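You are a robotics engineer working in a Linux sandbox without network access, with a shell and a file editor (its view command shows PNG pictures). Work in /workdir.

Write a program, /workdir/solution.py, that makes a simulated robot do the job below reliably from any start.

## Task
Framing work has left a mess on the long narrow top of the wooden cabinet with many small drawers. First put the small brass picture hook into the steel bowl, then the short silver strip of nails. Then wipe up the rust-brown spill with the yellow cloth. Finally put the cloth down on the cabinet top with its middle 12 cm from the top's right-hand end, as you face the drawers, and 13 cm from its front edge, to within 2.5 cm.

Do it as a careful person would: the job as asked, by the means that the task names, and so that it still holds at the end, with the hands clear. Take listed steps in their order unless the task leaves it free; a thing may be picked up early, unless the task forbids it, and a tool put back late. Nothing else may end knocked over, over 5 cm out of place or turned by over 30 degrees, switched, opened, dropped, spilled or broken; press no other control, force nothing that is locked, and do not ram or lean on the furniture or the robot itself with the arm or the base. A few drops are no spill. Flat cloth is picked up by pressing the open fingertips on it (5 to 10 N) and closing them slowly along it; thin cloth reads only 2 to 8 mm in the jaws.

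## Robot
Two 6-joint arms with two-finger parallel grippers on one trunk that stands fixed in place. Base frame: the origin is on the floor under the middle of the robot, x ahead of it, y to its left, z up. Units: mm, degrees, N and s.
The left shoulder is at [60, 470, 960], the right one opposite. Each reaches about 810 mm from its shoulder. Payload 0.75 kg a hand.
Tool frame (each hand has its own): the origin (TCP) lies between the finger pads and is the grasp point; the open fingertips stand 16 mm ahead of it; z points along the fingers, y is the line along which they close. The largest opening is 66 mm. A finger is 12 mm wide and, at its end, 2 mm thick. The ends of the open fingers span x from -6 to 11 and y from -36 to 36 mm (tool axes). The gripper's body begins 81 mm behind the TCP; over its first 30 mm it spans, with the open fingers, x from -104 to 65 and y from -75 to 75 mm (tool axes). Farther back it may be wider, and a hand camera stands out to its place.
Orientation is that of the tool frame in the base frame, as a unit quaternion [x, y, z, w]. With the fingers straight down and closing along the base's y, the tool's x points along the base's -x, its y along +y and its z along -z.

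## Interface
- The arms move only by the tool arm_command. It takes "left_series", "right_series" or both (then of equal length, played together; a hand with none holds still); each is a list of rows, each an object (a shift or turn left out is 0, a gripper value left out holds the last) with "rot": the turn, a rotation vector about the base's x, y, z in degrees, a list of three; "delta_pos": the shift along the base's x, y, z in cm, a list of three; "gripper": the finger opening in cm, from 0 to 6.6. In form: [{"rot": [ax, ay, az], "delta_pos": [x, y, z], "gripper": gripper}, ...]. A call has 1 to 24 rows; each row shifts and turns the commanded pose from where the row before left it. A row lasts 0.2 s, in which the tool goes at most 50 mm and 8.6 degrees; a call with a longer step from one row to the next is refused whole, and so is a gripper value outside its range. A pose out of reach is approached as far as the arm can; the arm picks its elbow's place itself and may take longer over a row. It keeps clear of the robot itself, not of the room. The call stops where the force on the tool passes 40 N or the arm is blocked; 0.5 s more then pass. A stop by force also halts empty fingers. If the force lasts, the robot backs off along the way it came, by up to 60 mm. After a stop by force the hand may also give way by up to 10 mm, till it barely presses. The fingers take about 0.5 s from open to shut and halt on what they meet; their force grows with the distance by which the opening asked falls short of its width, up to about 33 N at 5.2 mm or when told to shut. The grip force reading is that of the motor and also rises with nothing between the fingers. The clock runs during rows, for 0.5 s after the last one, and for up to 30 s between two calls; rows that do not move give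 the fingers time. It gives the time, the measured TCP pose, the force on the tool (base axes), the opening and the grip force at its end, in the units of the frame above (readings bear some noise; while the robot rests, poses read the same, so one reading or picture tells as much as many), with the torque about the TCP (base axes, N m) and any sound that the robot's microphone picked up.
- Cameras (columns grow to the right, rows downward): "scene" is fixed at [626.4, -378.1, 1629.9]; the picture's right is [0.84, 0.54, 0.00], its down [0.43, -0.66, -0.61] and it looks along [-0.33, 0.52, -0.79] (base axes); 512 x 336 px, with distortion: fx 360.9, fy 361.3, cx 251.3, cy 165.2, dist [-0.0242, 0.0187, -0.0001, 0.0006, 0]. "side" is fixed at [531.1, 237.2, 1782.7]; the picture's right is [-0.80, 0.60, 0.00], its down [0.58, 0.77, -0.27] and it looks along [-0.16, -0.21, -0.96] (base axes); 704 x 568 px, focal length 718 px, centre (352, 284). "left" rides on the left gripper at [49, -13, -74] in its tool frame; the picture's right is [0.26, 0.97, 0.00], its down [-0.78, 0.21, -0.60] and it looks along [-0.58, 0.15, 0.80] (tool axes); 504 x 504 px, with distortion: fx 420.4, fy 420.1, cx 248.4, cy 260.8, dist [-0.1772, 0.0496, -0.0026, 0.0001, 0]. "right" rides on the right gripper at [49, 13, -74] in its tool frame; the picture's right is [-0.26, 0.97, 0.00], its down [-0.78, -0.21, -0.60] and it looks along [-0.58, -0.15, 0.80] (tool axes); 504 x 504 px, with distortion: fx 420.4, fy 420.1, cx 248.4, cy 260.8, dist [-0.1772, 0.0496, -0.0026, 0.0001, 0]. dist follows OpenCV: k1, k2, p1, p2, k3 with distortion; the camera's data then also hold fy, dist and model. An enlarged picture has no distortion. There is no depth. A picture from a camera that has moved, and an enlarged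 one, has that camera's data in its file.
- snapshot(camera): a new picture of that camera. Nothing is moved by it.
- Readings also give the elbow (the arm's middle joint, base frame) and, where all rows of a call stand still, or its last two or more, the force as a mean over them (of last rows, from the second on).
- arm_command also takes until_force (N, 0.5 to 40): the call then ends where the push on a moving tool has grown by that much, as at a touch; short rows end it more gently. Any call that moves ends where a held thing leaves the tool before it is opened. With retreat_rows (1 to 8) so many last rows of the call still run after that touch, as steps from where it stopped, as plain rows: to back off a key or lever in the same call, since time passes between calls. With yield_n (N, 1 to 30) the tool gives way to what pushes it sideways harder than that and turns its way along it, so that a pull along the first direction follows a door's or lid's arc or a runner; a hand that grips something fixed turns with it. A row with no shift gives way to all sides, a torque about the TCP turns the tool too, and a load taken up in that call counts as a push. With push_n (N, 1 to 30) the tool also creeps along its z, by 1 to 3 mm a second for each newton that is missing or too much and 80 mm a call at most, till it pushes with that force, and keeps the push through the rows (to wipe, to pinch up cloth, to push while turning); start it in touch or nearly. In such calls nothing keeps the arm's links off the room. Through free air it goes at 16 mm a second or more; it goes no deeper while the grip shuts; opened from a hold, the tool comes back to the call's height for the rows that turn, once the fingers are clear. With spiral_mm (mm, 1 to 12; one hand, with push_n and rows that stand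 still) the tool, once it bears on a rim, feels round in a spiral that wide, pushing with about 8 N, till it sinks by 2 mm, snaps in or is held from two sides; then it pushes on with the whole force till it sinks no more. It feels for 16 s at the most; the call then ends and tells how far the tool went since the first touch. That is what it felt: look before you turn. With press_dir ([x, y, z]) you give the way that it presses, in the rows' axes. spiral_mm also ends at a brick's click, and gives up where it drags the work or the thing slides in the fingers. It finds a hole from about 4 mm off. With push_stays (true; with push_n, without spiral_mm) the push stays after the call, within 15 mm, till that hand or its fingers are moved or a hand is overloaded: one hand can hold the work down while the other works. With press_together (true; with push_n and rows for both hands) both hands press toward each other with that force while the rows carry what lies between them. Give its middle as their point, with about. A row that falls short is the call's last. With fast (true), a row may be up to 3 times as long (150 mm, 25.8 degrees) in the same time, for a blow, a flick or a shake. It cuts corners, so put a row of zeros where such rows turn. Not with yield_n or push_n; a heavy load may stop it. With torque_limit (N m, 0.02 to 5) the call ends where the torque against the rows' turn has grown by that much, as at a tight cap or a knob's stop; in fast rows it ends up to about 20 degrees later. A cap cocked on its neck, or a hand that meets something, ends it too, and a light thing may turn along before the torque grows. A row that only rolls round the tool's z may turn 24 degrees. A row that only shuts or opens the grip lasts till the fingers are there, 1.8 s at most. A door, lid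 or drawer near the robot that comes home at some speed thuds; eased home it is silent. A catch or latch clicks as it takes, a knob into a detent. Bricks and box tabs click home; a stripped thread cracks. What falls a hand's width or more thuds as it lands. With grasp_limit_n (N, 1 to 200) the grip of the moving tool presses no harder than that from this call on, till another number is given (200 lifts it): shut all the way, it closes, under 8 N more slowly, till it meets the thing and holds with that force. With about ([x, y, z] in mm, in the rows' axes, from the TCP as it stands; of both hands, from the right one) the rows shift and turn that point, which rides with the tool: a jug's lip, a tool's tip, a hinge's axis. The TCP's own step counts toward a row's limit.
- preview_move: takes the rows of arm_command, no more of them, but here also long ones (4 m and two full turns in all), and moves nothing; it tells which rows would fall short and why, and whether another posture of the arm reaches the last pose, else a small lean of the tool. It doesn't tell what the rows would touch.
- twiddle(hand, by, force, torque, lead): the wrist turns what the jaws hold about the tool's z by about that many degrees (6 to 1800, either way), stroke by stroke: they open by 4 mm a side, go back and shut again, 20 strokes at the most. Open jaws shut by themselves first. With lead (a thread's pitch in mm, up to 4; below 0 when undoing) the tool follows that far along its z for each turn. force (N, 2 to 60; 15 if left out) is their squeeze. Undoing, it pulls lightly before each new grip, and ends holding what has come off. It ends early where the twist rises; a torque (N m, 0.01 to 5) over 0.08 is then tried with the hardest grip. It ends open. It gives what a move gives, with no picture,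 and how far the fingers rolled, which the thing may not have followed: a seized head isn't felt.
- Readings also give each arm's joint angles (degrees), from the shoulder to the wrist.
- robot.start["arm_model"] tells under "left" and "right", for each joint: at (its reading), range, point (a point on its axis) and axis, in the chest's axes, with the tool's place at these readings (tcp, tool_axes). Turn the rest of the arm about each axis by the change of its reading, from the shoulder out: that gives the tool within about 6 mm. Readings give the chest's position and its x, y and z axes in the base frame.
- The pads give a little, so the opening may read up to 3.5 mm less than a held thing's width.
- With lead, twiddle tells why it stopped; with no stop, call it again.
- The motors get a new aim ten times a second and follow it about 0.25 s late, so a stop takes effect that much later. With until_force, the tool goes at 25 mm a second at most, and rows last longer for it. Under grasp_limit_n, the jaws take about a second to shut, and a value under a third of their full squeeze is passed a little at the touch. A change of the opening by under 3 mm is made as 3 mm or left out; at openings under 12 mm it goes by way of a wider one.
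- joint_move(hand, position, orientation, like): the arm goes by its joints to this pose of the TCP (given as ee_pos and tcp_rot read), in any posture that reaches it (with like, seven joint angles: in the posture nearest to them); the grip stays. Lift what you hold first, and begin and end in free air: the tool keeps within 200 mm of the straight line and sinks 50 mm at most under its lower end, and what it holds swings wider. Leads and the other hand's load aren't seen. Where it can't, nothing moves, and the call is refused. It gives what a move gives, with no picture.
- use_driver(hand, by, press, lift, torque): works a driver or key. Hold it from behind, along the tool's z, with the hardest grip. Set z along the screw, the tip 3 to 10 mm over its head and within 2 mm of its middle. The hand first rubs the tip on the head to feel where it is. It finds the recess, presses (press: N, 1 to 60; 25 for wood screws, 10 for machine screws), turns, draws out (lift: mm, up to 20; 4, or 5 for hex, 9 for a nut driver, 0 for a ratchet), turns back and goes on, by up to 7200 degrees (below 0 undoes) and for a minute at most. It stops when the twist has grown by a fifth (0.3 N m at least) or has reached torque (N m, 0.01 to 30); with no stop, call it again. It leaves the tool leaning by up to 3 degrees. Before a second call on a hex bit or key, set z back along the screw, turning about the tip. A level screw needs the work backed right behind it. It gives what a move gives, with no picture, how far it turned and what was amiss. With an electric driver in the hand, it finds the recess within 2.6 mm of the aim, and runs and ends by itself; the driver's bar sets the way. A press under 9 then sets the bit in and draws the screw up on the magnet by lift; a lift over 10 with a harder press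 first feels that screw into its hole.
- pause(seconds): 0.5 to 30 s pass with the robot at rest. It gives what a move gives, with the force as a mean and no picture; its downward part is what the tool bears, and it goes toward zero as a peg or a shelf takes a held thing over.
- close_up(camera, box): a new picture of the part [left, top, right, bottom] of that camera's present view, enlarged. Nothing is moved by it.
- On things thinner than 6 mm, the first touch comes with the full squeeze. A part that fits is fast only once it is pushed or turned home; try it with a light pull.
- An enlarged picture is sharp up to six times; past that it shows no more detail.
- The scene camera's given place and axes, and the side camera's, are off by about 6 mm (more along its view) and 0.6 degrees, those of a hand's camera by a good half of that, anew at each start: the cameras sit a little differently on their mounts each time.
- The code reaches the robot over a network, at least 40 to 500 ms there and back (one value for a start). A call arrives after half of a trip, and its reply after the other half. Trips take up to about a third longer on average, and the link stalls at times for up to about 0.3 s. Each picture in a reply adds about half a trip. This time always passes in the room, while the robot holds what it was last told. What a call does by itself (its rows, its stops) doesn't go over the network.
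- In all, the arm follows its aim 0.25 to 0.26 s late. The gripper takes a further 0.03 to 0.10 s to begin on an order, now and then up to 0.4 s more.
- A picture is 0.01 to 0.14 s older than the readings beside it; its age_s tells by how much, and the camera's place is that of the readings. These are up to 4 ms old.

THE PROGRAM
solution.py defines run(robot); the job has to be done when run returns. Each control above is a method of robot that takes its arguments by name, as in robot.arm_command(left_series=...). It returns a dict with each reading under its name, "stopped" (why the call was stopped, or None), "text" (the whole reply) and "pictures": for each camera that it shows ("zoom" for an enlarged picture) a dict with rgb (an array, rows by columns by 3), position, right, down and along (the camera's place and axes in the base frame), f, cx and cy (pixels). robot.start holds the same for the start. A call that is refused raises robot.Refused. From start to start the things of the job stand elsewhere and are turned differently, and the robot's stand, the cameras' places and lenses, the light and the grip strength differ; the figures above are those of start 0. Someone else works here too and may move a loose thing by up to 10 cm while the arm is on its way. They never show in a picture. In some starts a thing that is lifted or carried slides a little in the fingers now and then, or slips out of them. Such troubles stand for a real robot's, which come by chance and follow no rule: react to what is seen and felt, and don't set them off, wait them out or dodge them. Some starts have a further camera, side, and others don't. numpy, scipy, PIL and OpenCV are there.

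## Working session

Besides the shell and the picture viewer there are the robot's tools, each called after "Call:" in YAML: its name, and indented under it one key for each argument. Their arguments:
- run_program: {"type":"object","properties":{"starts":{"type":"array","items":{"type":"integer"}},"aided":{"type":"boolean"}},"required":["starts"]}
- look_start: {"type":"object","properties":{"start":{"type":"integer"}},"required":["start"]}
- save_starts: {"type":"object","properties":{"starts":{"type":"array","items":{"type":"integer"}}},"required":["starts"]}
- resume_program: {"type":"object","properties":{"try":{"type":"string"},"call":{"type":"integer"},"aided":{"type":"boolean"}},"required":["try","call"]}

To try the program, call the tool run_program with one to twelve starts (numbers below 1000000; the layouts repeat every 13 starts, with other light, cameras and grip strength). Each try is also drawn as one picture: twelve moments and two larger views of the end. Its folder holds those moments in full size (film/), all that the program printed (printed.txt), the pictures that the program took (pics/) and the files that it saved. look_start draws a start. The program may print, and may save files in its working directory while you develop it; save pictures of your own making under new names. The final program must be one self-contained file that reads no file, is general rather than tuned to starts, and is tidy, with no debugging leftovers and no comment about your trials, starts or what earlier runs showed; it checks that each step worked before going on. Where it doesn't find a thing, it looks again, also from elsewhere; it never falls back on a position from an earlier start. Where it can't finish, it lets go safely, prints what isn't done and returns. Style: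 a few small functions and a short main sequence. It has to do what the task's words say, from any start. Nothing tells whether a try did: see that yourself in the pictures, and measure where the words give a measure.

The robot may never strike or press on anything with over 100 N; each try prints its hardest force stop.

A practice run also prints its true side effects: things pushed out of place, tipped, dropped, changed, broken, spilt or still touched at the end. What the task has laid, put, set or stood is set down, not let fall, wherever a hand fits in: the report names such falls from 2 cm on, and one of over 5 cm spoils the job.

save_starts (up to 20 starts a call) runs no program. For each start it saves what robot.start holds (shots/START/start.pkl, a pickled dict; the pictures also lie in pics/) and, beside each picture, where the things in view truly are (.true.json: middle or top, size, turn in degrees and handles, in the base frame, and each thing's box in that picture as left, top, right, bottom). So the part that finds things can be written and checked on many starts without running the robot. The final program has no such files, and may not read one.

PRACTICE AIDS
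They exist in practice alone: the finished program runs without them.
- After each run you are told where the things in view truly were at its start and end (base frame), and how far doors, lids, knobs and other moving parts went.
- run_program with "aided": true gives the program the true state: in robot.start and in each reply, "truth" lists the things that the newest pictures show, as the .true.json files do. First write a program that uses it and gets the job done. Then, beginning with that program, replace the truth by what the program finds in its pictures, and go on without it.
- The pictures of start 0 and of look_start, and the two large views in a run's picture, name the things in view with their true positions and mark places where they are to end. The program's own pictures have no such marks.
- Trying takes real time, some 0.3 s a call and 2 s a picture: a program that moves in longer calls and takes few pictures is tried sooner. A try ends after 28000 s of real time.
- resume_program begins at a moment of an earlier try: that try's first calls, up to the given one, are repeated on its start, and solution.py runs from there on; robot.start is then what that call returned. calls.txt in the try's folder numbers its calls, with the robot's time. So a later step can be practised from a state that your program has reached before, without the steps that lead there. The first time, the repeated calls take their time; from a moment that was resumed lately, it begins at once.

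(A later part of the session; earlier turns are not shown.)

```bash
cd /workdir && cat dev/main.py
```

```text
"""Puts a picture hook and a strip of nails into a bowl, wipes up a spill and lays the cloth down.

Lengths are in mm and angles in degrees. Places are in the base frame unless they are
(u, v) on the cabinet top: u from its front edge, v from its right-hand end.
"""
from collections import namedtuple
from itertools import chain, product

import cv2
import numpy as np
from scipy.optimize import least_squares
from scipy.spatial.transform import Rotation as Rot

Kind = namedtuple("Kind", "name length width height from_afar from_near seat")
Thing = namedtuple("Thing", "place yaw")

CLOTH_GOAL = (130, 120)
BOWL_RADIUS, BOWL_HEIGHT, BOWL_FLOOR = 60, 60, 6
SHOULDERS = {"left": np.array([60, 470, 960]), "right": np.array([60, -470, 960])}
ARM, WRIST = 580, 216           # shoulder to wrist when nearly stretched; wrist to fingertips
FINGERTIP = 35                  # from the middle of the open fingers
SAFE, HOVER = 100, 35           # fingertip heights: clear of the bowl; clear of the small things
UP, STILL = np.array([0.0, 0.0, 1.0]), {"delta_pos": [0, 0, 0]}
FIXED_CAMERAS = ("side", "scene")
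HAND_DOUBT, FIXED_DOUBT = (4, 4, 3, 3, 3, 3), (5, 5, 5, 0.4, 0.4, 0.4)     # likely errors of place and turn
GRID = np.mgrid[-60:360, -30:900]       # (u, v) of the cells of a plan view
# Postures from which a hand looks over the top: the fingertips' place and (yaw, tilt, lean).
OUTLOOKS = {"left": np.array([[(320, 110, 1090), (-15, 0, 8)], [(330, 230, 1100), (-15, 0, 8)],
                              [(430, 250, 1070), (-45, 0, -8)], [(340, 110, 1000), (-50, 0, 12)]]),
            "right": np.array([[(320, -200, 1110), (15, 0, 8)], [(320, -210, 1170), (20, 0, 16)],
                               [(400, -150, 1070), (25, 0, 0)], [(330, -300, 1000), (25, 0, 8)]])}
# Outer points of fingers, rail and camera, from the fingertips in the tool's axes.
HAND_BODY = np.array([(x, side * y, z) for side in (-1, 1) for x, y, z in (
    (0, 24, -15), (10, 38, -40), (-10, 38, -40), (20, 38, -65), (-20, 38, -65),
    (25, 78, -85), (-25, 78, -85), (65, 35, -85), (65, 0, -85))])


class Unfinished(Exception):
    """A step that could not be done."""


def heading(yaw):
    return np.array([np.cos(np.radians(yaw)), np.sin(np.radians(yaw)), 0.0])


def bearing(way):
    return np.degrees(np.arctan2(way[1], way[0]))


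def span(way):
    return np.linalg.norm(way[..., :2], axis=-1)


def tool_turn(angles):
    """The tool's orientation for (yaw, tilt, lean); all zero is straight down, camera to the robot.

    Tilt lifts the left fingertip over the right one; lean points the fingers forward.
    """
    return Rot.from_euler("ZXY", np.multiply(angles, [1, 1, -1]), degrees=True) * Rot.from_quat([0, 1, 0, 0])


# ---------------------------------------------------------------- pictures
# A colour is a = log(R/G), b = log(G/B) and light = log(G), each less that of the top's wood.

def is_brass(a, b, light):
    return (b + 0.25 * np.maximum(light, 0) > 0.2) & (a < 0.3)


def is_steel(a, b, light):
    return a + b < -0.3


def is_ribbed_steel(a, b, light):
    ribs = cv2.cornerMinEigenVal(np.nan_to_num(light), 5) > 0.0025
    return ribs & is_steel(a, b, light) & ~grown(np.isnan(light), 2)


def is_cloth(a, b, light):
    return (a < -0.055) & (b > -0.3) & (b < 0.25) & (light > -0.7)


def is_rust(a, b, light):
    return (a > -0.05) & (b < -0.09) & (light > -1.1) & (light < -0.3)


HOOK = Kind("picture hook", 40, 14, 3, is_brass, is_brass, 12)
NAILS = Kind("strip of nails", 60, 12, 9, is_steel, is_ribbed_steel, -10)


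def disc(size):
    return cv2.getStructuringElement(cv2.MORPH_ELLIPSE, (size, size))


def grown(mask, by):
    return cv2.dilate(mask.astype(np.uint8), disc(2 * by + 1)) > 0


def opened(mask, thinnest):
    return cv2.morphologyEx(mask.astype(np.uint8), cv2.MORPH_OPEN, disc(thinnest))


def outlines(mask, thinnest):
    """The outlines of the mask's patches, largest first."""
    found = cv2.findContours(opened(mask, thinnest), cv2.RETR_EXTERNAL, cv2.CHAIN_APPROX_NONE)[0]
    return sorted(found, key=cv2.contourArea, reverse=True)


def wood_colour(colour, guess):
    """The commonest colour near the guess; with no guess, near the richest of the bright colours."""
    if guess is None:
        richness = np.where(colour[..., 2] > np.percentile(colour[..., 2], 95) - 0.6, colour[..., :2].sum(-1), 0)
        guess = np.median(colour[richness > np.percentile(richness, 93)], 0)
    for _ in range(4):
        alike = colour[(abs(colour - guess) < (0.06, 0.09, 0.6)).all(-1)]
        guess = np.median(alike, 0) if len(alike) > 5000 else guess
    return guess


class Top:
    """The cabinet top's front right corner, turn and depth; the bowl's last place; the fixed cameras' errors."""

    def __init__(self, x, y, z, yaw, depth):
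        self.corner, self.z, self.yaw, self.depth = np.array([x, y, z]), z, yaw, depth
        self.axes = np.array([heading(yaw), heading(yaw + 90), UP])
        self.bowl, self.cameras = None, {}

    def at(self, u, v, height=0.0):
        return self.corner + np.stack(np.broadcast_arrays(u, v, height), -1) @ self.axes

    def local(self, places):
        return (places - self.corner) @ self.axes.T

    def margin(self, places):
        """How far places lie within the top's edges."""
        u, v, _ = np.moveaxis(self.local(places), -1, 0)
        return np.minimum(np.minimum(u, self.depth - u), v)


class View:
    """One picture's colours, with its camera's lens and place."""

    def __init__(self, picture, wood=None, pivot=None, error=(0,) * 6):
        logs = np.log(cv2.GaussianBlur(picture["rgb"].astype(np.float32), (0, 0), 1) + 2)
        colour = np.dstack([logs[..., 0] - logs[..., 1], logs[..., 1] - logs[..., 2], logs[..., 1]])
        self.wood = wood_colour(colour, wood)
        self.colour = colour - self.wood
        self.focal = np.array([picture["f"], picture.get("fy", picture["f"])])
        self.centre = np.array([picture["cx"], picture["cy"]])
        self.dist = np.array(picture.get("dist", np.zeros(5)), float)
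        self.given = np.array([picture[key] for key in ("position", "right", "down", "along")], float)
        self.pivot = self.given[0] if pivot is None else pivot
        self.correct(error)

    def correct(self, error):
        """Shifts the camera by error[:3] and turns it by error[3:] about the pivot."""
        turn = Rot.from_rotvec(error[3:], degrees=True)
        self.place = self.pivot + error[:3] + turn.apply(self.given[0] - self.pivot)
        self.axes = turn.apply(self.given[1:])

    def rays(self, pixels):
        """Unit directions in the camera's own axes."""
        flat = ((np.array(pixels, float) - self.centre) / self.focal).reshape(-1, 1, 2)
        flat = cv2.undistortPointsIter(flat, np.eye(3), self.dist, None, None, (3, 30, 1e-6))[:, 0]
        rays = np.c_[flat, np.ones(len(flat))]
        return rays / np.linalg.norm(rays, axis=1)[:, None]

    def pixels(self, places):
        seen = (places - self.place) @ self.axes.T
        x, y = np.moveaxis(seen[..., :2] / np.maximum(seen[..., 2:], 1), -1, 0)
        k1, k2, p1, p2, k3 = self.dist
        r = np.minimum(x * x + y * y, 1.2)
        gain = 1 + r * (k1 + r * (k2 + r * k3))
        bent = [x * gain + 2 * p1 * x * y + p2 * (r + 2 * x * x), y * gain + 2 * p2 * x * y + p1 * (r + 2 * y * y)]
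        return np.where(seen[..., 2:] > 1, np.stack(bent, -1) * self.focal + self.centre, -9)

    def plan(self, top, height=0.0, margin=2):
        """The colours on the grid at a height over the top; NaN where hidden or seen beside the top."""
        places = top.at(*GRID, height)
        colour = cv2.remap(self.colour, np.float32(self.pixels(places)), None, cv2.INTER_LINEAR,
                           borderValue=(np.nan,) * 3)
        behind = places + (places - self.place) * height / (self.place[2] - top.z - height)
        colour[top.margin(behind) < margin] = np.nan
        return np.moveaxis(colour, -1, 0)


# ---------------------------------------------------------------- finding things

def top_edges(view):
    """Rays to the top's front edge, back edge and right-hand end, as far as they show."""
    a, b, light = np.moveaxis(view.colour, -1, 0)
    found = outlines((a + b > -0.25) & (light > -0.5), 7)
    if not found:
        return [np.zeros((0, 3))] * 3
    pixels = np.concatenate(found[:1])[:, 0]
    rays = view.rays(pixels)
    down = rays @ view.axes
    level = down[:, :2] / np.maximum(-down[:, 2:], 0.1)
    run = np.roll(level, -8, 0) - np.roll(level, 8, 0)
    hidden = grown(np.pad(np.isnan(a[1:-1, 1:-1]), 1, constant_values=True), 6)[pixels[:, 1], pixels[:, 0]]
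    return [rays[~hidden & (run @ way > 0.9 * span(run))] for way in ((0, -1), (0, 1), (1, 0))]


def fit_top(views, doubts):
    """The top, and each camera's error of place and turn, that agree best with the edges in its views."""
    edges = [[top_edges(view) for view in own] for own in views]
    doubt = np.concatenate(doubts)

    def misses(x, cap):
        top = Top(*x[:5])
        lines = [(top.corner, top.axes[1]), (top.at(top.depth, 0), -top.axes[1]), (top.corner, -top.axes[0])]
        result = []
        for own, own_edges, error in zip(views, edges, x[5:].reshape(-1, 6)):
            for view, seen in zip(own, own_edges):
                view.correct(error)
                for rays, (point, way) in zip(seen, lines):
                    inward = view.axes @ np.cross(point - view.place, way)
                    result.append(view.focal[0] * rays @ inward / np.linalg.norm(inward))
        miss = np.concatenate(result) - 1       # an outline runs a pixel inside its edge
        return np.r_[0.1 * np.sign(miss) * cap * np.sqrt(np.log1p((miss / cap) ** 2)), x[5:] / doubt]

    x = np.r_[400, -300, 800, 0, 300, 0 * doubt]
    for cap in (50, 10, 3):
        x = least_squares(misses, x, args=(cap,), x_scale="jac").x
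    return Top(*x[:5]), x[5:].reshape(-1, 6)


def best_match(evidence, patterns):
    """The highest score of any pattern on a plan view, which pattern it was, and its (u, v)."""
    scores = np.array([cv2.filter2D(np.float32(evidence), -1, np.float32(p), borderType=0) for p in patterns])
    which, row, column = np.unravel_index(scores.argmax(), scores.shape)
    return scores.max(), which, GRID[:, row, column]


def bar_pattern(kind, yaw):
    """Scores up to 1 on a bar of the thing's size that stands free at its sides and ends."""
    cells = np.moveaxis(np.mgrid[-45:46, -45:46], 0, -1)
    along = abs(cells @ heading(yaw)[:2]) - kind.length / 2
    across = abs(cells @ heading(yaw + 90)[:2]) - kind.width / 2
    body = np.clip(0.5 - along / 6, 0, 1) * np.clip(0.5 - across / 4, 0, 1)
    sides = (along < 0) * np.clip(across / 4, 0, 1) * (across < 9)
    ends = (across < 0) * np.clip(along / 10, 0, 1) * (along < 14)
    return body / body.sum() - 0.6 * sides / sides.sum() - 0.5 * ends / ends.sum()


def best_bar(evidence, top, kind):
    yaws = range(0, 180, 5)
    score, which, (u, v) = best_match(evidence, [bar_pattern(kind, yaw) for yaw in yaws])
    return Thing(top.at(u, v), top.yaw + yaws[which]) if score > 0.4 else None


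def clear_of_bowl(view, top, spare):
    """The cells of a plan view that the bowl neither stands on nor hides, with some to spare."""
    places = top.at(*GRID)
    sight = (view.place - places) * BOWL_HEIGHT / (view.place[2] - top.z)
    return np.all([span(places + share * sight - top.bowl) > BOWL_RADIUS * (3 + share) / 4 + spare
                   for share in np.linspace(0, 1, 4)], 0)


def unseen(colour, top):
    """The cells of a plan view that lie well on the top, but behind a finger or outside the picture."""
    return np.isnan(colour[0]) & (top.margin(top.at(*GRID)) > 20)


def find_small(view, top, kind):
    """The thing on the top. From afar, where no detail shows, only what is small and seen whole counts."""
    colour, free = view.plan(top, kind.height), clear_of_bowl(view, top, 8)
    if view.place[2] < top.z + 160:
        return best_bar(kind.from_near(*colour) & free, top, kind)
    evidence = kind.from_afar(*colour) & free
    _, patch, boxes, _ = cv2.connectedComponentsWithStats(opened(evidence | grown(unseen(colour, top), 2), 5))
    return best_bar(evidence & (span(boxes[patch, 2:4]) < 100), top, kind)


def find_bowl(view, top):
    """The middle of the bowl's foot, from the circle of its rim."""
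    colour = view.plan(top, BOWL_HEIGHT, margin=-np.inf)
    evidence = np.where(np.isnan(colour[0]), 0, is_steel(*colour) - 0.5)
    out = np.hypot(*np.mgrid[-75:76, -75:76])
    rings = [np.sign(radius - out) * np.clip(9 - abs(radius - out), 0, None) / (radius * 254)
             for radius in BOWL_RADIUS + np.arange(-4, 8)]
    score, which, (u, v) = best_match(evidence, rings)
    return top.at(u, v) if score > 0.3 and top.margin(top.at(u, v)) > 0 else None


def find_cloth(view, top):
    """The middle of the cloth, if all of it is in view; its hull takes in stains and folds."""
    colour = view.plan(top, 5, margin=4)
    pieces = opened(is_cloth(*colour) & clear_of_bowl(view, top, 10), 7)
    found = outlines(cv2.morphologyEx(pieces, cv2.MORPH_CLOSE, disc(25)), 7)
    if not found or not 6000 < cv2.contourArea(found[0]) < 40000:
        return None
    columns, rows = found[0][:, 0].T
    if grown(unseen(colour, top), 3)[rows, columns].mean() > 0.13:
        return None
    moments = cv2.moments(cv2.convexHull(found[0]))
    return top.at(*(GRID[:, 0, 0] + np.array([moments["m01"], moments["m10"]]) / moments["m00"]))


def find_spill(view, top):
    """The places that are covered by the spill; None if none is."""
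    rust = opened(is_rust(*view.plan(top, margin=8)) & clear_of_bowl(view, top, 20), 5)
    return top.at(*GRID)[rust > 0] if rust.any() else None


def lies_in_bowl(view, top, kind):
    evidence = kind.from_near(*view.plan(top, BOWL_FLOOR + kind.height, margin=-np.inf))
    return best_bar(evidence & (span(top.at(*GRID) - top.bowl) < BOWL_RADIUS - 8), top, kind) is not None


# ---------------------------------------------------------------- the hands

class Hand:
    """An arm, steered by the point between its fingertips, and the camera that rides on it."""

    def __init__(self, robot, name):
        self.robot, self.name, self.shoulder, self.reading = robot, name, SHOULDERS[name], robot.start
        self.error, self.tip = np.zeros(6), np.array([0.0, 0.0, 16.0])
        self.wood = self.last_touch = None

    def read(self, what):
        return np.array(self.reading[f"{self.name}_{what}"], float)

    @property
    def turn(self):
        return Rot.from_rotvec(self.error[3:], degrees=True) * Rot.from_quat(self.read("tcp_rot"))

    @property
    def angles(self):
        return (self.turn * tool_turn((0, 0, 0)).inv()).as_euler("ZXY", degrees=True) * [1, 1, -1]

    @property
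    def place(self):
        return self.read("ee_pos") + self.error[:3] + self.turn.apply(self.tip)

    @property
    def toe(self):
        """Where the fingertips bear on the top: leaning ones do so with their rear corner."""
< truncated lines 339-377 >
...=3, **options):
        """Opens or shuts the fingers evenly, and goes on if a stop has halted them."""
        for _ in range(3):
            widths = np.linspace(np.clip(self.read("width"), 0, 66), opening, rows + 1)[1:]
            if self.play([{"gripper": float(width) / 10} for width in widths], **options):
                return True
        return False

    def holds(self):
        return bool(0.6 < self.read("width") < 25)

    def wrist(self, place, angles):
        """Where the wrist would be, from the shoulder, for the fingertips at a place."""
        fingers = Rot.from_rotvec(-self.error[3:], degrees=True).apply(tool_turn(angles).apply(UP))
        return place - self.error[:3] - WRIST * fingers - self.shoulder

    def reaching(self, place, lean=0):
        """Angles with which the hand points from its shoulder to a place, leaning more only if it must."""
        angles = np.array([bearing(place - self.shoulder), 0, lean])
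        while angles[2] < 40 and np.linalg.norm(self.wrist(place, angles)) > ARM + 10:
            angles[2] += 1
        return angles

    def rise(self, z):
        """Goes straight up; the soft arm may need several tries to leave what it pressed on."""
        for _ in range(3):
            if self.place[2] < z - 15:
                self.go(np.r_[self.place[:2], z])

    def travel(self, top, place, angles):
        """Goes to a place by a way that is clear of all on the top."""
        self.rise(top.z + SAFE)
        above = np.r_[place[:2], max(place[2], top.z + SAFE)]
        if not any(self.go(above, angles) for _ in range(3)):
            raise Unfinished(f"the {self.name} arm is blocked")
        if place[2] < top.z + SAFE:
            self.go(place, angles)

    def touch(self, z, push):
        """Creeps down until the fingertips, or what they hold, bear on something at about that height."""
        for _ in range(6):
            before = self.place[2]
            if self.play([STILL] * 8, push) and before - self.place[2] < 1 and before < z + 30:
                self.last_touch = self.place, self.angles
                return True
        return False

    def level(self):
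        """Rocks the open, pressing fingertips to the tilt at which their middle is lowest, as both bear there."""
        place, angles, felt = self.place, self.angles, []
        for tilt in (6, 12, 8, 4, 0, -4, -8, -12):
            self.go(place, angles + [0, tilt, 0], push=7)
            felt.append((self.angles[1], self.place[2]))
        tilts, heights = np.transpose(felt[1:])
        options = np.linspace(tilts[0] - 1, tilts[-1] + 1, 90)
        rises = FINGERTIP * abs(np.sin(np.radians(tilts[:, None] - options)))
        angles[1] = options[np.polyfit(tilts, heights[:, None] - rises, 1, full=True)[1].argmin()]
        return self.go(place, angles, push=7) and self.go(place, angles, push=7)

    def sight_fingertips(self):
        """Finds the point of the shut fingers in the picture, since the camera sits a little off."""
        self.jaws(0)
        view, corner = self.look(fingers=True), np.array([7.0, 0.0, 0.0])
        column, row = np.int32(view.pixels(self.place + self.turn.apply(corner))) - 45
        found = outlines(view.colour[row:row + 90, column:column + 90, 2] < -0.95, 5)
        self.jaws(66)
        if found and 3 < found[0][:, 0, 1].min() < 80:
            outline = found[0][:, 0]
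            point = outline[outline[:, 1] < outline[:, 1].min() + 4].mean(0) + (column, row)
            eye, ray = self.turn.inv().apply([view.place - self.place, view.rays(point)[0] @ view.axes])
            self.tip = self.tip + eye - ray * eye[2] / ray[2] - corner


def survey(robot, hands):
    """Looks over the top from each outlook, and corrects the hands' readings by what they saw."""
    views = []
    for hand in hands:
        hand.go(*OUTLOOKS[hand.name][0])
        hand.sight_fingertips()
        views.append([])
        for outlook in OUTLOOKS[hand.name][::-1]:
            hand.go(*outlook)
            views[-1].append(hand.look())
    fixed = {name: [View(picture)] for name, picture in robot.start["pictures"].items() if name in FIXED_CAMERAS}
    top, errors = fit_top([*views, *fixed.values()], [HAND_DOUBT] * len(views) + [FIXED_DOUBT] * len(fixed))
    for hand, error in zip(hands, errors):
        hand.error = error
    top.cameras = dict(zip(fixed, errors[len(hands):]))
    return top


def fixed_views(robot, top):
    for name, error in top.cameras.items():
        yield View(robot.snapshot(camera=name)["pictures"][name], error=error)


def outlook_views(hand, top):
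    """Shut fingers hide the far half of the picture, so a hand that holds something leans further."""
    for place, angles in OUTLOOKS[hand.name]:
        if np.linalg.norm(hand.place - place) > 25:
            hand.travel(top, place, angles + [0, 0, 20 * hand.holds()])
        yield hand.look()


def sightings(hand, top, find, *what, rounds=1):
    """Whatever `find` finds in one view after the other; a laden hand moves only if it has to."""
    for _ in range(rounds):
        at_once = fixed_views(hand.robot, top) if hand.holds() else ()
        for view in chain(at_once, outlook_views(hand, top), fixed_views(hand.robot, top)):
            found = find(view, top, *what)
            if found is not None:
                yield found


def search(hand, top, name, find):
    for found in sightings(hand, top, find):
        return found
    raise Unfinished(f"the {name} is nowhere to be seen")


# ---------------------------------------------------------------- into the bowl

def plan_grip(hand, top, kind, thing):
    """The opening, and the angles that best line the hand up with the thing.

    They keep it within reach and clear of the bowl, with no fingertip dipping over the top's edge.
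    """
    outward = bearing(thing.place - hand.shoulder)
    options = np.array(list(product(outward + np.arange(-90, 91, 5), range(-12, 13, 4), range(0, 41, 5))))
    (yaw, tilt, lean), turns = options.T, tool_turn(options).as_matrix()
    skew = abs((yaw - thing.yaw + 90) % 180 - 90)
    beyond = np.linalg.norm(hand.wrist(thing.place + SAFE * UP, options), axis=1) - ARM
    body = thing.place - top.bowl + np.einsum("nij,kj->nki", turns, HAND_BODY)
    inside = np.minimum(BOWL_RADIUS + 10 - span(body), BOWL_HEIGHT + 15 - body[..., 2]).max(1)
    tips = thing.place + np.einsum("nij,kj->nki", turns, [(0, -15, 0), (0, 15, 0)])
    dip = np.where(top.margin(tips) < 8, top.z + 1.5 - tips[..., 2], 0).max(1)
    costs = (skew / 15, lean / 20, tilt / kind.height, (yaw - outward) / 90,
             beyond.clip(0) / 4, inside.clip(0) / 3, dip.clip(0))
    best = np.square(costs).sum(0).argmin()
    return kind.width + 16 + 0.005 * skew[best] ** 2, options[best]


def straddle(hand, top, kind, thing, angles):
    """Sets the open fingertips down on both sides of the thing, and again if they are seen off its middle."""
    for _ in range(3):
        hand.rise(top.z + HOVER)
        aim = thing.place + hand.place - hand.toe
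        hand.go(aim + HOVER / 2 * UP, angles)
        hand.go(aim + 4 * UP, angles)
        if not hand.touch(top.z, 5):
            return False
        thing = find_small(hand.look(), top, kind._replace(height=kind.height + hand.toe[2] - top.z))
        axes = np.array([heading(angles[0]), heading(angles[0] + 90)])
        if thing is None or (abs(axes @ (thing.place - hand.toe)) < (kind.length / 5, 7)).all():
            break
    return True


def pick_up(hand, top, kind, thing):
    """Hovers over the thing, follows it if it has moved, and grips it lightly by its middle."""
    for attempt in range(4):
        opening, angles = plan_grip(hand, top, kind, thing)
        hand.travel(top, thing.place + HOVER * UP - 12 * heading(angles[0]), angles)
        hand.jaws(opening + 4 * attempt)
        guess, thing = thing, find_small(hand.look(), top, kind)
        if thing is None:
            return False
        if span(thing.place - guess.place) > 20 or abs(np.sin(np.radians(thing.yaw - guess.yaw))) > 0.3:
            continue
        if straddle(hand, top, kind, thing, angles):
            hand.jaws(0, rows=6, grasp_limit_n=200)
            hand.play([STILL], grasp_limit_n=12)        # a hard grip may squeeze the thing out
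            hand.rise(top.z + HOVER)
            if hand.holds():
                return True
    return False


def look_into_bowl(hand, top):
    """Hovers over the bowl, follows it if it has moved, and gives the view from there."""
    for seen in chain([top.bowl], sightings(hand, top, find_bowl)):
        for _ in range(3):
            angles = hand.reaching(seen + SAFE * UP, np.clip(hand.angles[2], 0, 12))
            hand.travel(top, seen + (SAFE + 10) * UP - 35 * heading(angles[0]), angles)
            view = hand.look()
            guess, seen = seen, find_bowl(view, top)
            if seen is None:
                break
            if span(seen - guess) < 20:
                top.bowl = seen
                return view
    raise Unfinished("the bowl couldn't be seen from above")


def set_in_bowl(hand, top, kind):
    """Carries the held thing over the bowl and sets it on its floor; tells whether it stayed in the grip."""
    for _ in range(3):
        look_into_bowl(hand, top)
        angles = hand.reaching(top.bowl + SAFE * UP, np.clip(hand.angles[2], 0, 12))
        seat = top.bowl + kind.seat * heading(angles[0] + 90) + 0.4 * angles[2] * heading(angles[0])
        if hand.holds():
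            hand.travel(top, seat + (BOWL_HEIGHT + 10) * UP, angles)
        if hand.holds():
            hand.go(seat + (BOWL_FLOOR + 8) * UP, angles, step=15)
        if not hand.holds() or hand.touch(top.z + BOWL_FLOOR, 4):
            held = hand.holds()
            hand.jaws(kind.width + 9)
            return held
    raise Unfinished("the bowl's floor wasn't felt")


def put_in_bowl(hand, top, kind):
    """Puts the thing in, and again whenever it isn't seen there but on the top."""
    set_down = False
    for thing in sightings(hand, top, find_small, kind, rounds=3):
        if pick_up(hand, top, kind, thing):
            set_down = set_in_bowl(hand, top, kind)
            hand.rise(top.z + SAFE)
            hand.jaws(66)
            if lies_in_bowl(look_into_bowl(hand, top), top, kind):
                return
        hand.rise(top.z + SAFE)
        hand.jaws(66)
    if not (set_down or lies_in_bowl(look_into_bowl(hand, top), top, kind)):
        raise Unfinished(f"the {kind.name} couldn't be found or held")


# ---------------------------------------------------------------- the cloth

def pinch_cloth(hand, top, angles):
    """Presses the open fingertips on the cloth's middle and closes them slowly along it."""
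    for cloth in sightings(hand, top, find_cloth, rounds=2):
        hand.travel(top, cloth + HOVER * UP, angles)
        hand.go(cloth + 10 * UP, angles)
        if hand.touch(top.z, 6) and hand.level() and hand.jaws(0, rows=14, push=6) and hand.holds():
            return
        let_go(hand, top)
    raise Unfinished("the cloth couldn't be found or pinched up")


def slide(hand, top, places):
    """Slides the pinched cloth through places, pressing it on the top, within reach and clear of the bowl."""
    rows, last = [], hand.place
    for place in places:
        place = np.r_[place[:2], last[2]]
        wrist, bowl = hand.wrist(place, hand.angles), top.bowl - place
        place -= wrist * [1, 1, 0] * max(0, 1 - np.sqrt((ARM + 18) ** 2 - wrist[2] ** 2) / span(wrist))
        place -= bowl * [1, 1, 0] * max(0, (BOWL_RADIUS + 35) / span(bowl) - 1)
        count = int(span(place - last) / 14) + 1
        rows += [{"delta_pos": list((place - last) / count / 10)}] * count
        last = place
    return hand.play(rows, push=5) and hand.holds()


def plan_strokes(hand, spill):
    """Strokes to and fro over the spill, from its far side to its near side."""
    axes = np.array([heading(bearing(spill.mean(0) - hand.shoulder) + turn) for turn in (0, 90)])
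    (near, right), (far, left) = np.percentile(spill @ axes.T, (0, 100), axis=0)
    lines = np.linspace(far, near, int((far - near) / 25) + 2)
    return [(out, end) @ axes for k, out in enumerate(lines) for end in (right - 25, left + 25)[::(-1) ** k]]


def let_go(hand, top):
    """Opens the fingers on the top, which spreads a pinched cloth, and goes up."""
    hand.jaws(66, rows=8, push=4)
    hand.rise(top.z + SAFE)


def wipe_up(hand, watcher, top):
    """Wipes until the other hand's camera sees no more of the spill."""
    spill = search(watcher, top, "spill", find_spill)
    angles = np.array([bearing(spill.mean(0) - hand.shoulder), 0, 40])
    for _ in range(4):
        if not hand.holds():
            pinch_cloth(hand, top, angles)
        if not slide(hand, top, plan_strokes(hand, spill) + [top.at(*CLOTH_GOAL)]):
            let_go(hand, top)
            continue
        spill = find_spill(watcher.look(), top)
        if spill is None:
            return
    raise Unfinished("some of the spill is left")


def lay_cloth(hand, top):
    """Draws the cloth to its place and lets go; then measures, and does it again if it lies off."""
    goal, angles = top.at(*CLOTH_GOAL), hand.angles
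    aim = goal + hand.place - hand.toe + 5 * top.axes[1]     # the cloth runs on a little as it spreads
    for _ in range(4):
        if not hand.holds():
            pinch_cloth(hand, top, angles)
            slide(hand, top, [aim + 70 * top.axes[1]])
        for _ in range(2):
            slide(hand, top, [aim])
        let_go(hand, top)
        if span(search(hand, top, "cloth", find_cloth) - goal) < 16:
            return
    raise Unfinished("the cloth lies off its place")


def stand_clear(hand, top):
    """Sets down whatever the hand still holds, where it last touched the top, and goes up."""
    if hand.holds() and hand.last_touch:
        if hand.place[2] > top.z + 20:
            hand.travel(top, hand.last_touch[0] + 10 * UP, hand.last_touch[1])
            hand.touch(top.z, 4)
        hand.jaws(30, rows=6, push=4)
    hand.rise(top.z + SAFE)


def run(robot):
    left, right, top = Hand(robot, "left"), Hand(robot, "right"), None
    steps = [("put the picture hook into the bowl", lambda: put_in_bowl(left, top, HOOK)),
             ("put the strip of nails into the bowl", lambda: put_in_bowl(left, top, NAILS)),
             ("wipe up the spill", lambda: wipe_up(right, left, top)),
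             ("put the cloth in its place", lambda: lay_cloth(right, top))]
    try:
        top = survey(robot, [right, left])
        top.bowl = search(left, top, "bowl", find_bowl)
        while steps:
            steps[0][1]()
            del steps[0]
        print("All done.")
    except (Unfinished, robot.Refused) as trouble:
        print(f"Stopped: {trouble}. Not done:", "; ".join(name for name, _ in steps))
        for hand in (left, right) if top else ():
            stand_clear(hand, top)
```

```bash
cd /workdir && cat dev/inj.py; cat dev/trace.py; cat dev/build.sh; wc solution.py dev/main.py; ls
```

```text
# ======== injected troubles (development only) ========
_pi=_Proxy.__init__
def _pinit(s,robot):
    _pi(s,robot); s.start=dict(robot.start); s.start['pictures']={k:v for k,v in robot.start['pictures'].items() if k!='side'}
    _N[:]=[0,0,int(abs(robot.start['left_ee_pos'][0]*10))%4]; _say('MODE',_N[2])
_Proxy.__init__=_pinit
_N=[0,0,0]; _fc=find_cloth; _sl=slide
def find_cloth(view,top):
    r=_fc(view,top)
    if r is not None:
        _N[0]+=1
        if _N[0]==1 and _N[2]%2: r=r+np.array([15,60 if _N[2]==1 else -60,0])
    return r
def slide(hand,top,places):
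    _N[1]+=1
    if _N[1]==1 and _N[2]%2==0: _sl(hand,top,places[:1+_N[2]//2]); return False
    return _sl(hand,top,places)


# ======== development tracing (not part of the program) ========
import pickle as _pickle, traceback as _tb, time as _time
_LOG=[]; _OUT=None; _main=run
np.set_printoptions(precision=1,suppress=True,linewidth=220)
_S=[0]
def _say(*a,**k):
    if _OUT: print(*a,file=_OUT,flush=True,**k)
class _Proxy:
    def __init__(s,robot): s._r=robot; s.start=robot.start; s.Refused=robot.Refused; s.n=0; _LOG.append(('start',{},robot.start))
    def __getattr__(s,k):
        f=getattr(s._r,k)
        def g(**kw):
            s.n+=1; r=f(**kw); _LOG.append((k,kw,r))
            extra=[l for l in r['text'].split('\n') if not l.startswith(('left_','right_','chest','stops so','clock','left joints','right joints'))]
            if k=='arm_command':
                h='left' if 'left_series' in kw else 'right'; rows=kw[h+'_series']; H=_HANDS.get(h)
                if H: H.reading=r
                _say(f'  #{s.n} t{r["clock"]:.1f} {h[0]} n{len(rows)} d',10*np.sum([w.get('delta_pos',[0,0,0]) for w in rows],0),'g',rows[-1].get('gripper'),'p',kw.get('push_n'),'->',H.place if H else '',H.angles if H else '','F',np.int32(r[h+'_ft_force']),'w',r[h+'_width'],r['stopped'] or '',str(extra)[:150] if extra else '')
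            else:
                _say(f'  #{s.n} {k}',kw,[(t['name'][:5],t['centre'],t.get('yaw'),t.get('tilt')) for t in r.get('truth') or [] if t['name'][:4] in('pict','nail','weig','cham')] or '')
            return r
        return g
_HANDS={}
_hi=Hand.__init__
def _hinit(self,robot,name,*a,**k): _hi(self,robot,name,*a,**k); _HANDS[name]=self
Hand.__init__=_hinit
def _fmt(x):
    if isinstance(x,Top): return f'Top({x.corner} {x.yaw:.1f} {x.depth:.1f})'
    if isinstance(x,(Hand,Kind)): return x.name[:5]
    if isinstance(x,np.ndarray): return str(x) if x.size<8 else f'arr{x.shape} mean {x.reshape(-1,x.shape[-1]).mean(0) if x.shape[-1]<4 else ""}'
    if isinstance(x,(float,np.floating)): return f'{x:.2f}'
    if isinstance(x,(tuple,list)): return '('+', '.join(map(_fmt,x[:8]))+')'
    if isinstance(x,(str,int,bool,np.bool_,np.integer)) or x is None: return str(x)
    return getattr(x,'__name__',type(x).__name__)
def _wrap(name):
    f=globals()[name]
    def g(*a,**k):
        t=_time.process_time(); r=f(*a,**k)
        if name=='best_match': _S[0]=r[0]; return r
        if name[:4] in('find','lies'): _say(f'{_S[0]:.2f}',end=' '); _S[0]=0
        _say(name,_fmt([x for x in a if not isinstance(x,Top)]),'=>',_fmt(r),f'[{_time.process_time()-t:.1f}s]')
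        if name=='survey':
            for c in a[1]: _say('   ',c.name,c.error,c.tip,c.wood*100)
        return r
    g.__name__=name; globals()[name]=g
for _n in [n for n in list(globals()) if n.startswith(('find_','survey','plan_','pick','set_','put_','pinch','wipe','lay','lies_','search','look_','stand','best_match','slide','straddle'))]:
    if callable(globals()[_n]): _wrap(_n)
def run(robot):
    global _OUT
    _OUT=open('out.txt','w'); del _LOG[:]
    try: _main(_Proxy(robot))
    except Exception: _say(_tb.format_exc()); print(_tb.format_exc()[-600:])
    finally: _pickle.dump(_LOG,open('log.pkl','wb'))
cd /workdir && cat dev/main.py dev/trace.py > solution.py && python3 -c "import solution"
  775  4386 36036 solution.py
  702  4096 32238 dev/main.py
 1477  8482 68274 total
base.py
curves.pkl
dev
gt.py
gt2.py
kin.py
lib.py
mont.py
pics
reg.py
runs
shots
show.py
solution.py
start0
summ.py
v
```

```bash
cd /workdir && sed -n 335,382p dev/main.py
```

```text
    @property
    def toe(self):
        """Where the fingertips bear on the top: leaning ones do so with their rear corner."""
        return self.place + self.turn.apply([np.clip(self.angles[2] / 3, 0, 7), 0, 0])

    def look(self, fingers=False):
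        """A view from the hand, with its own fingers blanked out unless they are asked for."""
        picture = self.robot.snapshot(camera=self.name)["pictures"][self.name]
        view = View(picture, self.wood, self.read("ee_pos"), self.error)
        if self.wood is None:
            self.wood = view.wood
        zone, inner = np.zeros(view.colour.shape[:2], np.uint8), self.read("width") / 2 - 5
        for side in () if fingers else (-1, 1):
            corners = np.array([[12, inner, 5], [0, inner, -20], [-9, inner, -70], [0, 120, -70], [12, 120, 5]])
            cv2.fillPoly(zone, [np.int32(view.pixels(self.place + self.turn.apply(corners * [1, side, 1])))], 1)
        view.colour[grown(zone & (view.colour[..., 2] < -0.75), 3)] = np.nan
        return view

    def play(self, rows, push=None, **options):
        """Runs rows, pressing down with `push` newtons if given; tells whether they ran to the end."""
        if push:
            options.update(push_n=push, press_dir=[0, 0, -1])
        for first in range(0, len(rows), 24):
            self.reading = self.robot.arm_command(**{f"{self.name}_series": rows[first:first + 24]}, **options)
            if self.reading["stopped"]:
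                return False
        return True

    def go(self, place, angles=None, step=30, push=None):
        """Takes the fingertips straight to a place; with `push`, along what they press on."""
        shift = (place - self.place) * [1, 1, not push]
        swing = np.zeros(3) if angles is None else angles - self.angles
        count = int(max(np.linalg.norm(shift) / step, np.linalg.norm(swing) / 7)) + 1
        share = np.linspace(0, 1, count + 1)[:, None]
        turns = tool_turn(self.angles + share * swing)
        shifts = np.diff(share * shift - turns.apply(self.tip), axis=0)
        spins = (turns[1:] * turns[:-1].inv()).as_rotvec(degrees=True)
        spins = Rot.from_rotvec(-self.error[3:], degrees=True).apply(spins)
        rows = [{"delta_pos": list(d / 10), "rot": list(s)} for d, s in zip(shifts, spins)]
        return self.play(rows + [STILL] * 4 if push else rows, push)

    def jaws(self, opening, rows=3, **options):
        """Opens or shuts the fingers evenly, and goes on if a stop has halted them."""
        for _ in range(3):
            widths = np.linspace(np.clip(self.read("width"), 0, 66), opening, rows + 1)[1:]
            if self.play([{"gripper": float(width) / 10} for width in widths], **options):
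                return True
        return False
```

Call:
run_program:
  starts: [25,31,27,40]
  aided: true

```text
start 25: the program ran to its end; ended at 265 s after 168 calls; force stops 0; side effects: none; picture: runs/023_start25/film.png
truly, at the start (base frame, mm): picture hook middle [425.0, -36.0, 865.0], turned 146.0 degrees; weighing bowl middle [416.0, 211.0, 888.0], turned -179.0 degrees; nail strip middle [400.0, 25.0, 863.0], turned 17.0 degrees; chamois cloth middle [493.0, -173.0, 859.0], its own corners [[415.0, -90.0, 864.0], [410.0, -246.0, 859.0], [567.0, -254.0, 860.0], [572.0, -97.0, 859.0]], 100% lying open; glaze library top top [490.0, 450.0, 858.0], turned -90.0 degrees; deep teal drawer middle [447.0, 55.0, 780.0], slid to 0.0 (shut 0.0, open 172.0); deep cream drawer middle [447.0, -103.0, 780.0], slid to 0.0 (shut 0.0, open 172.0); deep black drawer middle [447.0, 213.0, 780.0], slid to 0.0 (shut 0.0, open 172.0); deep grey drawer middle [447.0, -261.0, 780.0], slid to 0.0 (shut 0.0, open 172.0); mid teal drawer middle [447.0, 55.0, 687.0], slid to 0.0 (shut 0.0, open 172.0)
truly, at the end (base frame, mm): picture hook middle [422.0, 230.0, 871.0], turned 142.0 degrees; weighing bowl middle [416.0, 216.0, 888.0], turned 178.0 degrees; nail strip middle [407.0, 211.0, 869.0], turned -37.0 degrees; chamois cloth middle [481.0, -253.0, 864.0], its own corners [[413.0, -172.0, 861.0], [395.0, -321.0, 867.0], [545.0, -333.0, 859.0], [558.0, -182.0, 884.0]], 93% lying open; glaze library top top [490.0, 450.0, 858.0], turned -90.0 degrees; deep teal drawer middle [447.0, 55.0, 780.0], slid to 0.0 (shut 0.0, open 172.0); deep black drawer middle [447.0, 213.0, 780.0], slid to 0.0 (shut 0.0, open 172.0); deep grey drawer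 middle [447.0, -261.0, 780.0], slid to 0.0 (shut 0.0, open 172.0); deep cream drawer middle [447.0, -103.0, 780.0], slid to 0.0 (shut 0.0, open 172.0); deep red drawer middle [447.0, 371.0, 780.0], slid to 0.0 (shut 0.0, open 172.0); mid teal drawer middle [447.0, 55.0, 687.0], slid to 0.0 (shut 0.0, open 172.0)
truly, parts that move: deep teal drawer slides from 0 (shut) to 172 (open) mm: 0 at the start, 0 to 0 on the way, 0 at the end; deep cream drawer slides from 0 (shut) to 172 (open) mm: 0 at the start, 0 to 0 on the way, 0 at the end; deep black drawer slides from 0 (shut) to 172 (open) mm: 0 at the start, 0 to 0 on the way, 0 at the end; deep grey drawer slides from 0 (shut) to 172 (open) mm: 0 at the start, 0 to 0 on the way, 0 at the end; mid teal drawer slides from 0 (shut) to 172 (open) mm: 0 at the start, 0 to 0 on the way, 0 at the end; mid grey drawer slides from 0 (shut) to 172 (open) mm: 0 at the start, 0 to 0 on the way, 0 at the end; mid cream drawer slides from 0 (shut) to 172 (open) mm: 0 at the start, 0 to 0 on the way, 0 at the end; soft grey drawer slides from 0 (shut) to 172 (open) mm: 0 at the start, 0 to 0 on the way, 0 at the end
All done.

start 31: the program ran to its end; ended at 230 s after 135 calls; force stops 0; side effects: none; picture: runs/023_start31/film.png
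truly, at the start (base frame, mm): picture hook middle [380.0, 231.0, 865.0], turned 40.0 degrees; weighing bowl middle [533.0, 204.0, 888.0], turned -17.0 degrees; nail strip middle [386.0, -9.0, 863.0], turned 50.0 degrees; chamois cloth middle [493.0, -123.0, 859.0], its own corners [[415.0, -40.0, 864.0], [410.0, -196.0, 859.0], [567.0, -204.0, 860.0], [572.0, -46.0, 859.0]], 100% lying open; glaze library top top [490.0, 500.0, 858.0], turned -90.0 degrees; deep cream drawer middle [447.0, -53.0, 780.0], slid to 0.0 (shut 0.0, open 172.0); deep teal drawer middle [447.0, 105.0, 780.0], slid to 0.0 (shut 0.0, open 172.0); deep grey drawer middle [447.0, -211.0, 780.0], slid to 0.0 (shut 0.0, open 172.0); deep black drawer middle [447.0, 263.0, 780.0], slid to 0.0 (shut 0.0, open 172.0); mid cream drawer middle [447.0, -53.0, 687.0], slid to 0.0 (shut 0.0, open 172.0)
truly, at the end (base frame, mm): picture hook middle [539.0, 225.0, 871.0], turned -29.0 degrees; weighing bowl middle [536.0, 211.0, 888.0], turned -17.0 degrees; nail strip middle [529.0, 204.0, 869.0], turned 152.0 degrees; chamois cloth middle [483.0, -195.0, 863.0], its own corners [[415.0, -116.0, 861.0], [392.0, -254.0, 859.0], [545.0, -280.0, 860.0], [564.0, -124.0, 859.0]], 94% lying open; glaze library top top [490.0, 500.0, 858.0], turned -90.0 degrees; deep teal drawer middle [447.0, 105.0, 780.0], slid to 0.0 (shut 0.0, open 172.0); deep black drawer middle [447.0, 263.0, 780.0], slid to 0.0 (shut 0.0, open 172.0); deep cream drawer middle [447.0, -53.0, 780.0], slid to 0.0 (shut 0.0, open 172.0); deep grey drawer middle [447.0, -211.0, 780.0], slid to 0.0 (shut 0.0, open 172.0); mid teal drawer middle [447.0, 105.0, 687.0], slid to 0.0 (shut 0.0, open 172.0)
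truly, parts that move: deep cream drawer slides from 0 (shut) to 172 (open) mm: 0 at the start, 0 to 0 on the way, 0 at the end; deep teal drawer slides from 0 (shut) to 172 (open) mm: 0 at the start, 0 to 0 on the way, 0 at the end; deep grey drawer slides from 0 (shut) to 172 (open) mm: 0 at the start, 0 to 0 on the way, 0 at the end; deep black drawer slides from 0 (shut) to 172 (open) mm: 0 at the start, 0 to 0 on the way, 0 at the end; mid cream drawer slides from 0 (shut) to 172 (open) mm: 0 at the start, 0 to 0 on the way, 0 at the end; mid grey drawer slides from 0 (shut) to 172 (open) mm: 0 at the start, 0 to 0 on the way, 0 at the end; soft grey drawer slides from 0 (shut) to 172 (open) mm: 0 at the start, 0 to 0 on the way, 0 at the end; mid teal drawer slides from 0 (shut) to 172 (open) mm: 0 at the start, 0 to 0 on the way, 0 at the end
All done.

start 27: the program ran to its end; ended at 237 s after 147 calls; force stops 0; side effects: none; picture: runs/023_start27/film.png
truly, at the start (base frame, mm): picture hook middle [473.0, 122.0, 865.0], turned 140.0 degrees; weighing bowl middle [577.0, 275.0, 888.0], turned 91.0 degrees; nail strip middle [423.0, 54.0, 863.0], turned -111.0 degrees; chamois cloth middle [543.0, -123.0, 859.0], its own corners [[465.0, -40.0, 864.0], [460.0, -196.0, 859.0], [617.0, -204.0, 860.0], [622.0, -47.0, 859.0]], 100% lying open; glaze library top top [540.0, 500.0, 858.0], turned -90.0 degrees; deep teal drawer middle [497.0, 105.0, 780.0], slid to 0.0 (shut 0.0, open 172.0); deep cream drawer middle [497.0, -53.0, 780.0], slid to 0.0 (shut 0.0, open 172.0); deep black drawer middle [497.0, 263.0, 780.0], slid to 0.0 (shut 0.0, open 172.0); deep grey drawer middle [497.0, -211.0, 780.0], slid to 0.0 (shut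 0.0, open 172.0)
truly, at the end (base frame, mm): picture hook middle [567.0, 288.0, 871.0], turned 161.0 degrees; weighing bowl middle [567.0, 269.0, 888.0], turned 92.0 degrees; nail strip middle [564.0, 263.0, 869.0], turned -21.0 degrees; chamois cloth middle [543.0, -179.0, 863.0], its own corners [[491.0, -93.0, 860.0], [444.0, -217.0, 860.0], [577.0, -276.0, 859.0], [641.0, -135.0, 859.0]], 92% lying open; deep grey drawer middle [497.0, -211.0, 780.0], slid to 0.0 (shut 0.0, open 172.0); deep teal drawer middle [497.0, 105.0, 780.0], slid to 0.0 (shut 0.0, open 172.0); deep cream drawer middle [497.0, -53.0, 780.0], slid to 0.0 (shut 0.0, open 172.0); deep black drawer middle [497.0, 263.0, 780.0], slid to 0.0 (shut 0.0, open 172.0)
truly, parts that move: deep teal drawer slides from 0 (shut) to 172 (open) mm: 0 at the start, 0 to 0 on the way, 0 at the end; deep cream drawer slides from 0 (shut) to 172 (open) mm: 0 at the start, 0 to 0 on the way, 0 at the end; deep black drawer slides from 0 (shut) to 172 (open) mm: 0 at the start, 0 to 0 on the way, 0 at the end; deep grey drawer slides from 0 (shut) to 172 (open) mm: 0 at the start, 0 to 0 on the way, 0 at the end; mid grey drawer slides from 0 (shut) to 172 (open) mm: 0 at the start, 0 to 0 on the way, 0 at the end; mid cream drawer slides from 0 (shut) to 172 (open) mm: 0 at the start, 0 to 0 on the way, 0 at the end; mid teal drawer slides from 0 (shut) to 172 (open) mm: 0 at the start, 0 to 0 on the way, 0 at the end; mid black drawer slides from 0 (shut) to 172 (open) mm: 0 at the start, 0 to 0 on the way, 0 at the end
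All done.

start 40: the program ran to its end; ended at 243 s after 141 calls; force stops 0; side effects: none; picture: runs/023_start40/film.png
truly, at the start (base frame, mm): picture hook middle [473.0, 122.0, 865.0], turned 140.0 degrees; weighing bowl middle [577.0, 275.0, 888.0], turned 91.0 degrees; nail strip middle [423.0, 54.0, 863.0], turned -111.0 degrees; chamois cloth middle [543.0, -123.0, 859.0], its own corners [[465.0, -40.0, 864.0], [460.0, -196.0, 859.0], [617.0, -204.0, 860.0], [622.0, -47.0, 859.0]], 100% lying open; glaze library top top [540.0, 500.0, 858.0], turned -90.0 degrees; brayer roller middle [540.0, 850.0, 878.0], turned to 0.3 degrees (shut 0.0, open 360.0); deep white drawer middle [497.0, 737.0, 780.0], slid to 0.0 (shut 0.0, open 172.0); narrow ink brayer middle [540.0, 924.0, 870.0], turned -90.0 degrees; deep cream drawer middle [497.0, -53.0, 780.0], slid to 0.0 (shut 0.0, open 172.0); deep brown drawer middle [497.0, 895.0, 780.0], slid to 0.0 (shut 0.0, open 172.0); dipping tongs middle [538.0, 524.0, 862.0], turned -90.0 degrees; dipping tongs leg middle [541.0, 521.0, 862.0], turned to 0.0 degrees (shut 0.0, open 40.0); deep grey drawer middle [497.0, -211.0, 780.0], slid to 0.0 (shut 0.0, open 172.0); deep yellow drawer middle [497.0, 579.0, 780.0], slid to 0.0 (shut 0.0, open 172.0); deep teal drawer middle [497.0, 105.0, 780.0], slid to 0.0 (shut 0.0, open 172.0)
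truly, at the end (base frame, mm): picture hook middle [570.0, 287.0, 871.0], turned 159.0 degrees; weighing bowl middle [567.0, 269.0, 888.0], turned 89.0 degrees; nail strip middle [568.0, 263.0, 869.0], turned -24.0 degrees; chamois cloth middle [541.0, -188.0, 861.0], its own corners [[455.0, -117.0, 863.0], [467.0, -267.0, 864.0], [613.0, -261.0, 863.0], [611.0, -105.0, 859.0]], 97% lying open; glaze library top top [540.0, 500.0, 858.0], turned -90.0 degrees; deep teal drawer middle [497.0, 105.0, 780.0], slid to 0.0 (shut 0.0, open 172.0); deep grey drawer middle [497.0, -211.0, 780.0], slid to 0.0 (shut 0.0, open 172.0); deep cream drawer middle [497.0, -53.0, 780.0], slid to 0.0 (shut 0.0, open 172.0); deep black drawer middle [497.0, 263.0, 780.0], slid to 0.0 (shut 0.0, open 172.0)
truly, parts that move: brayer roller turns from 0 (shut) to 360 (open) degrees: 0.3 at the start, 0.3 to 0.3 on the way, 0.3 at the end; deep white drawer slides from 0 (shut) to 172 (open) mm: 0 at the start, 0 to 0 on the way, 0 at the end; deep cream drawer slides from 0 (shut) to 172 (open) mm: 0 at the start, 0 to 0 on the way, 0 at the end; deep brown drawer slides from 0 (shut) to 172 (open) mm: 0 at the start, 0 to 0 on the way, 0 at the end; dipping tongs leg turns from 0 (shut) to 40 (open) degrees: 0 at the start, 0 to 0 on the way, 0 at the end; deep grey drawer slides from 0 (shut) to 172 (open) mm: 0 at the start, 0 to 0 on the way, 0 at the end; deep yellow drawer slides from 0 (shut) to 172 (open) mm: 0 at the start, 0 to 0 on the way, 0 at the end; deep teal drawer slides from 0 (shut) to 172 (open) mm: 0 at the start, 0 to 0 on the way, 0 at the end
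All done.
```

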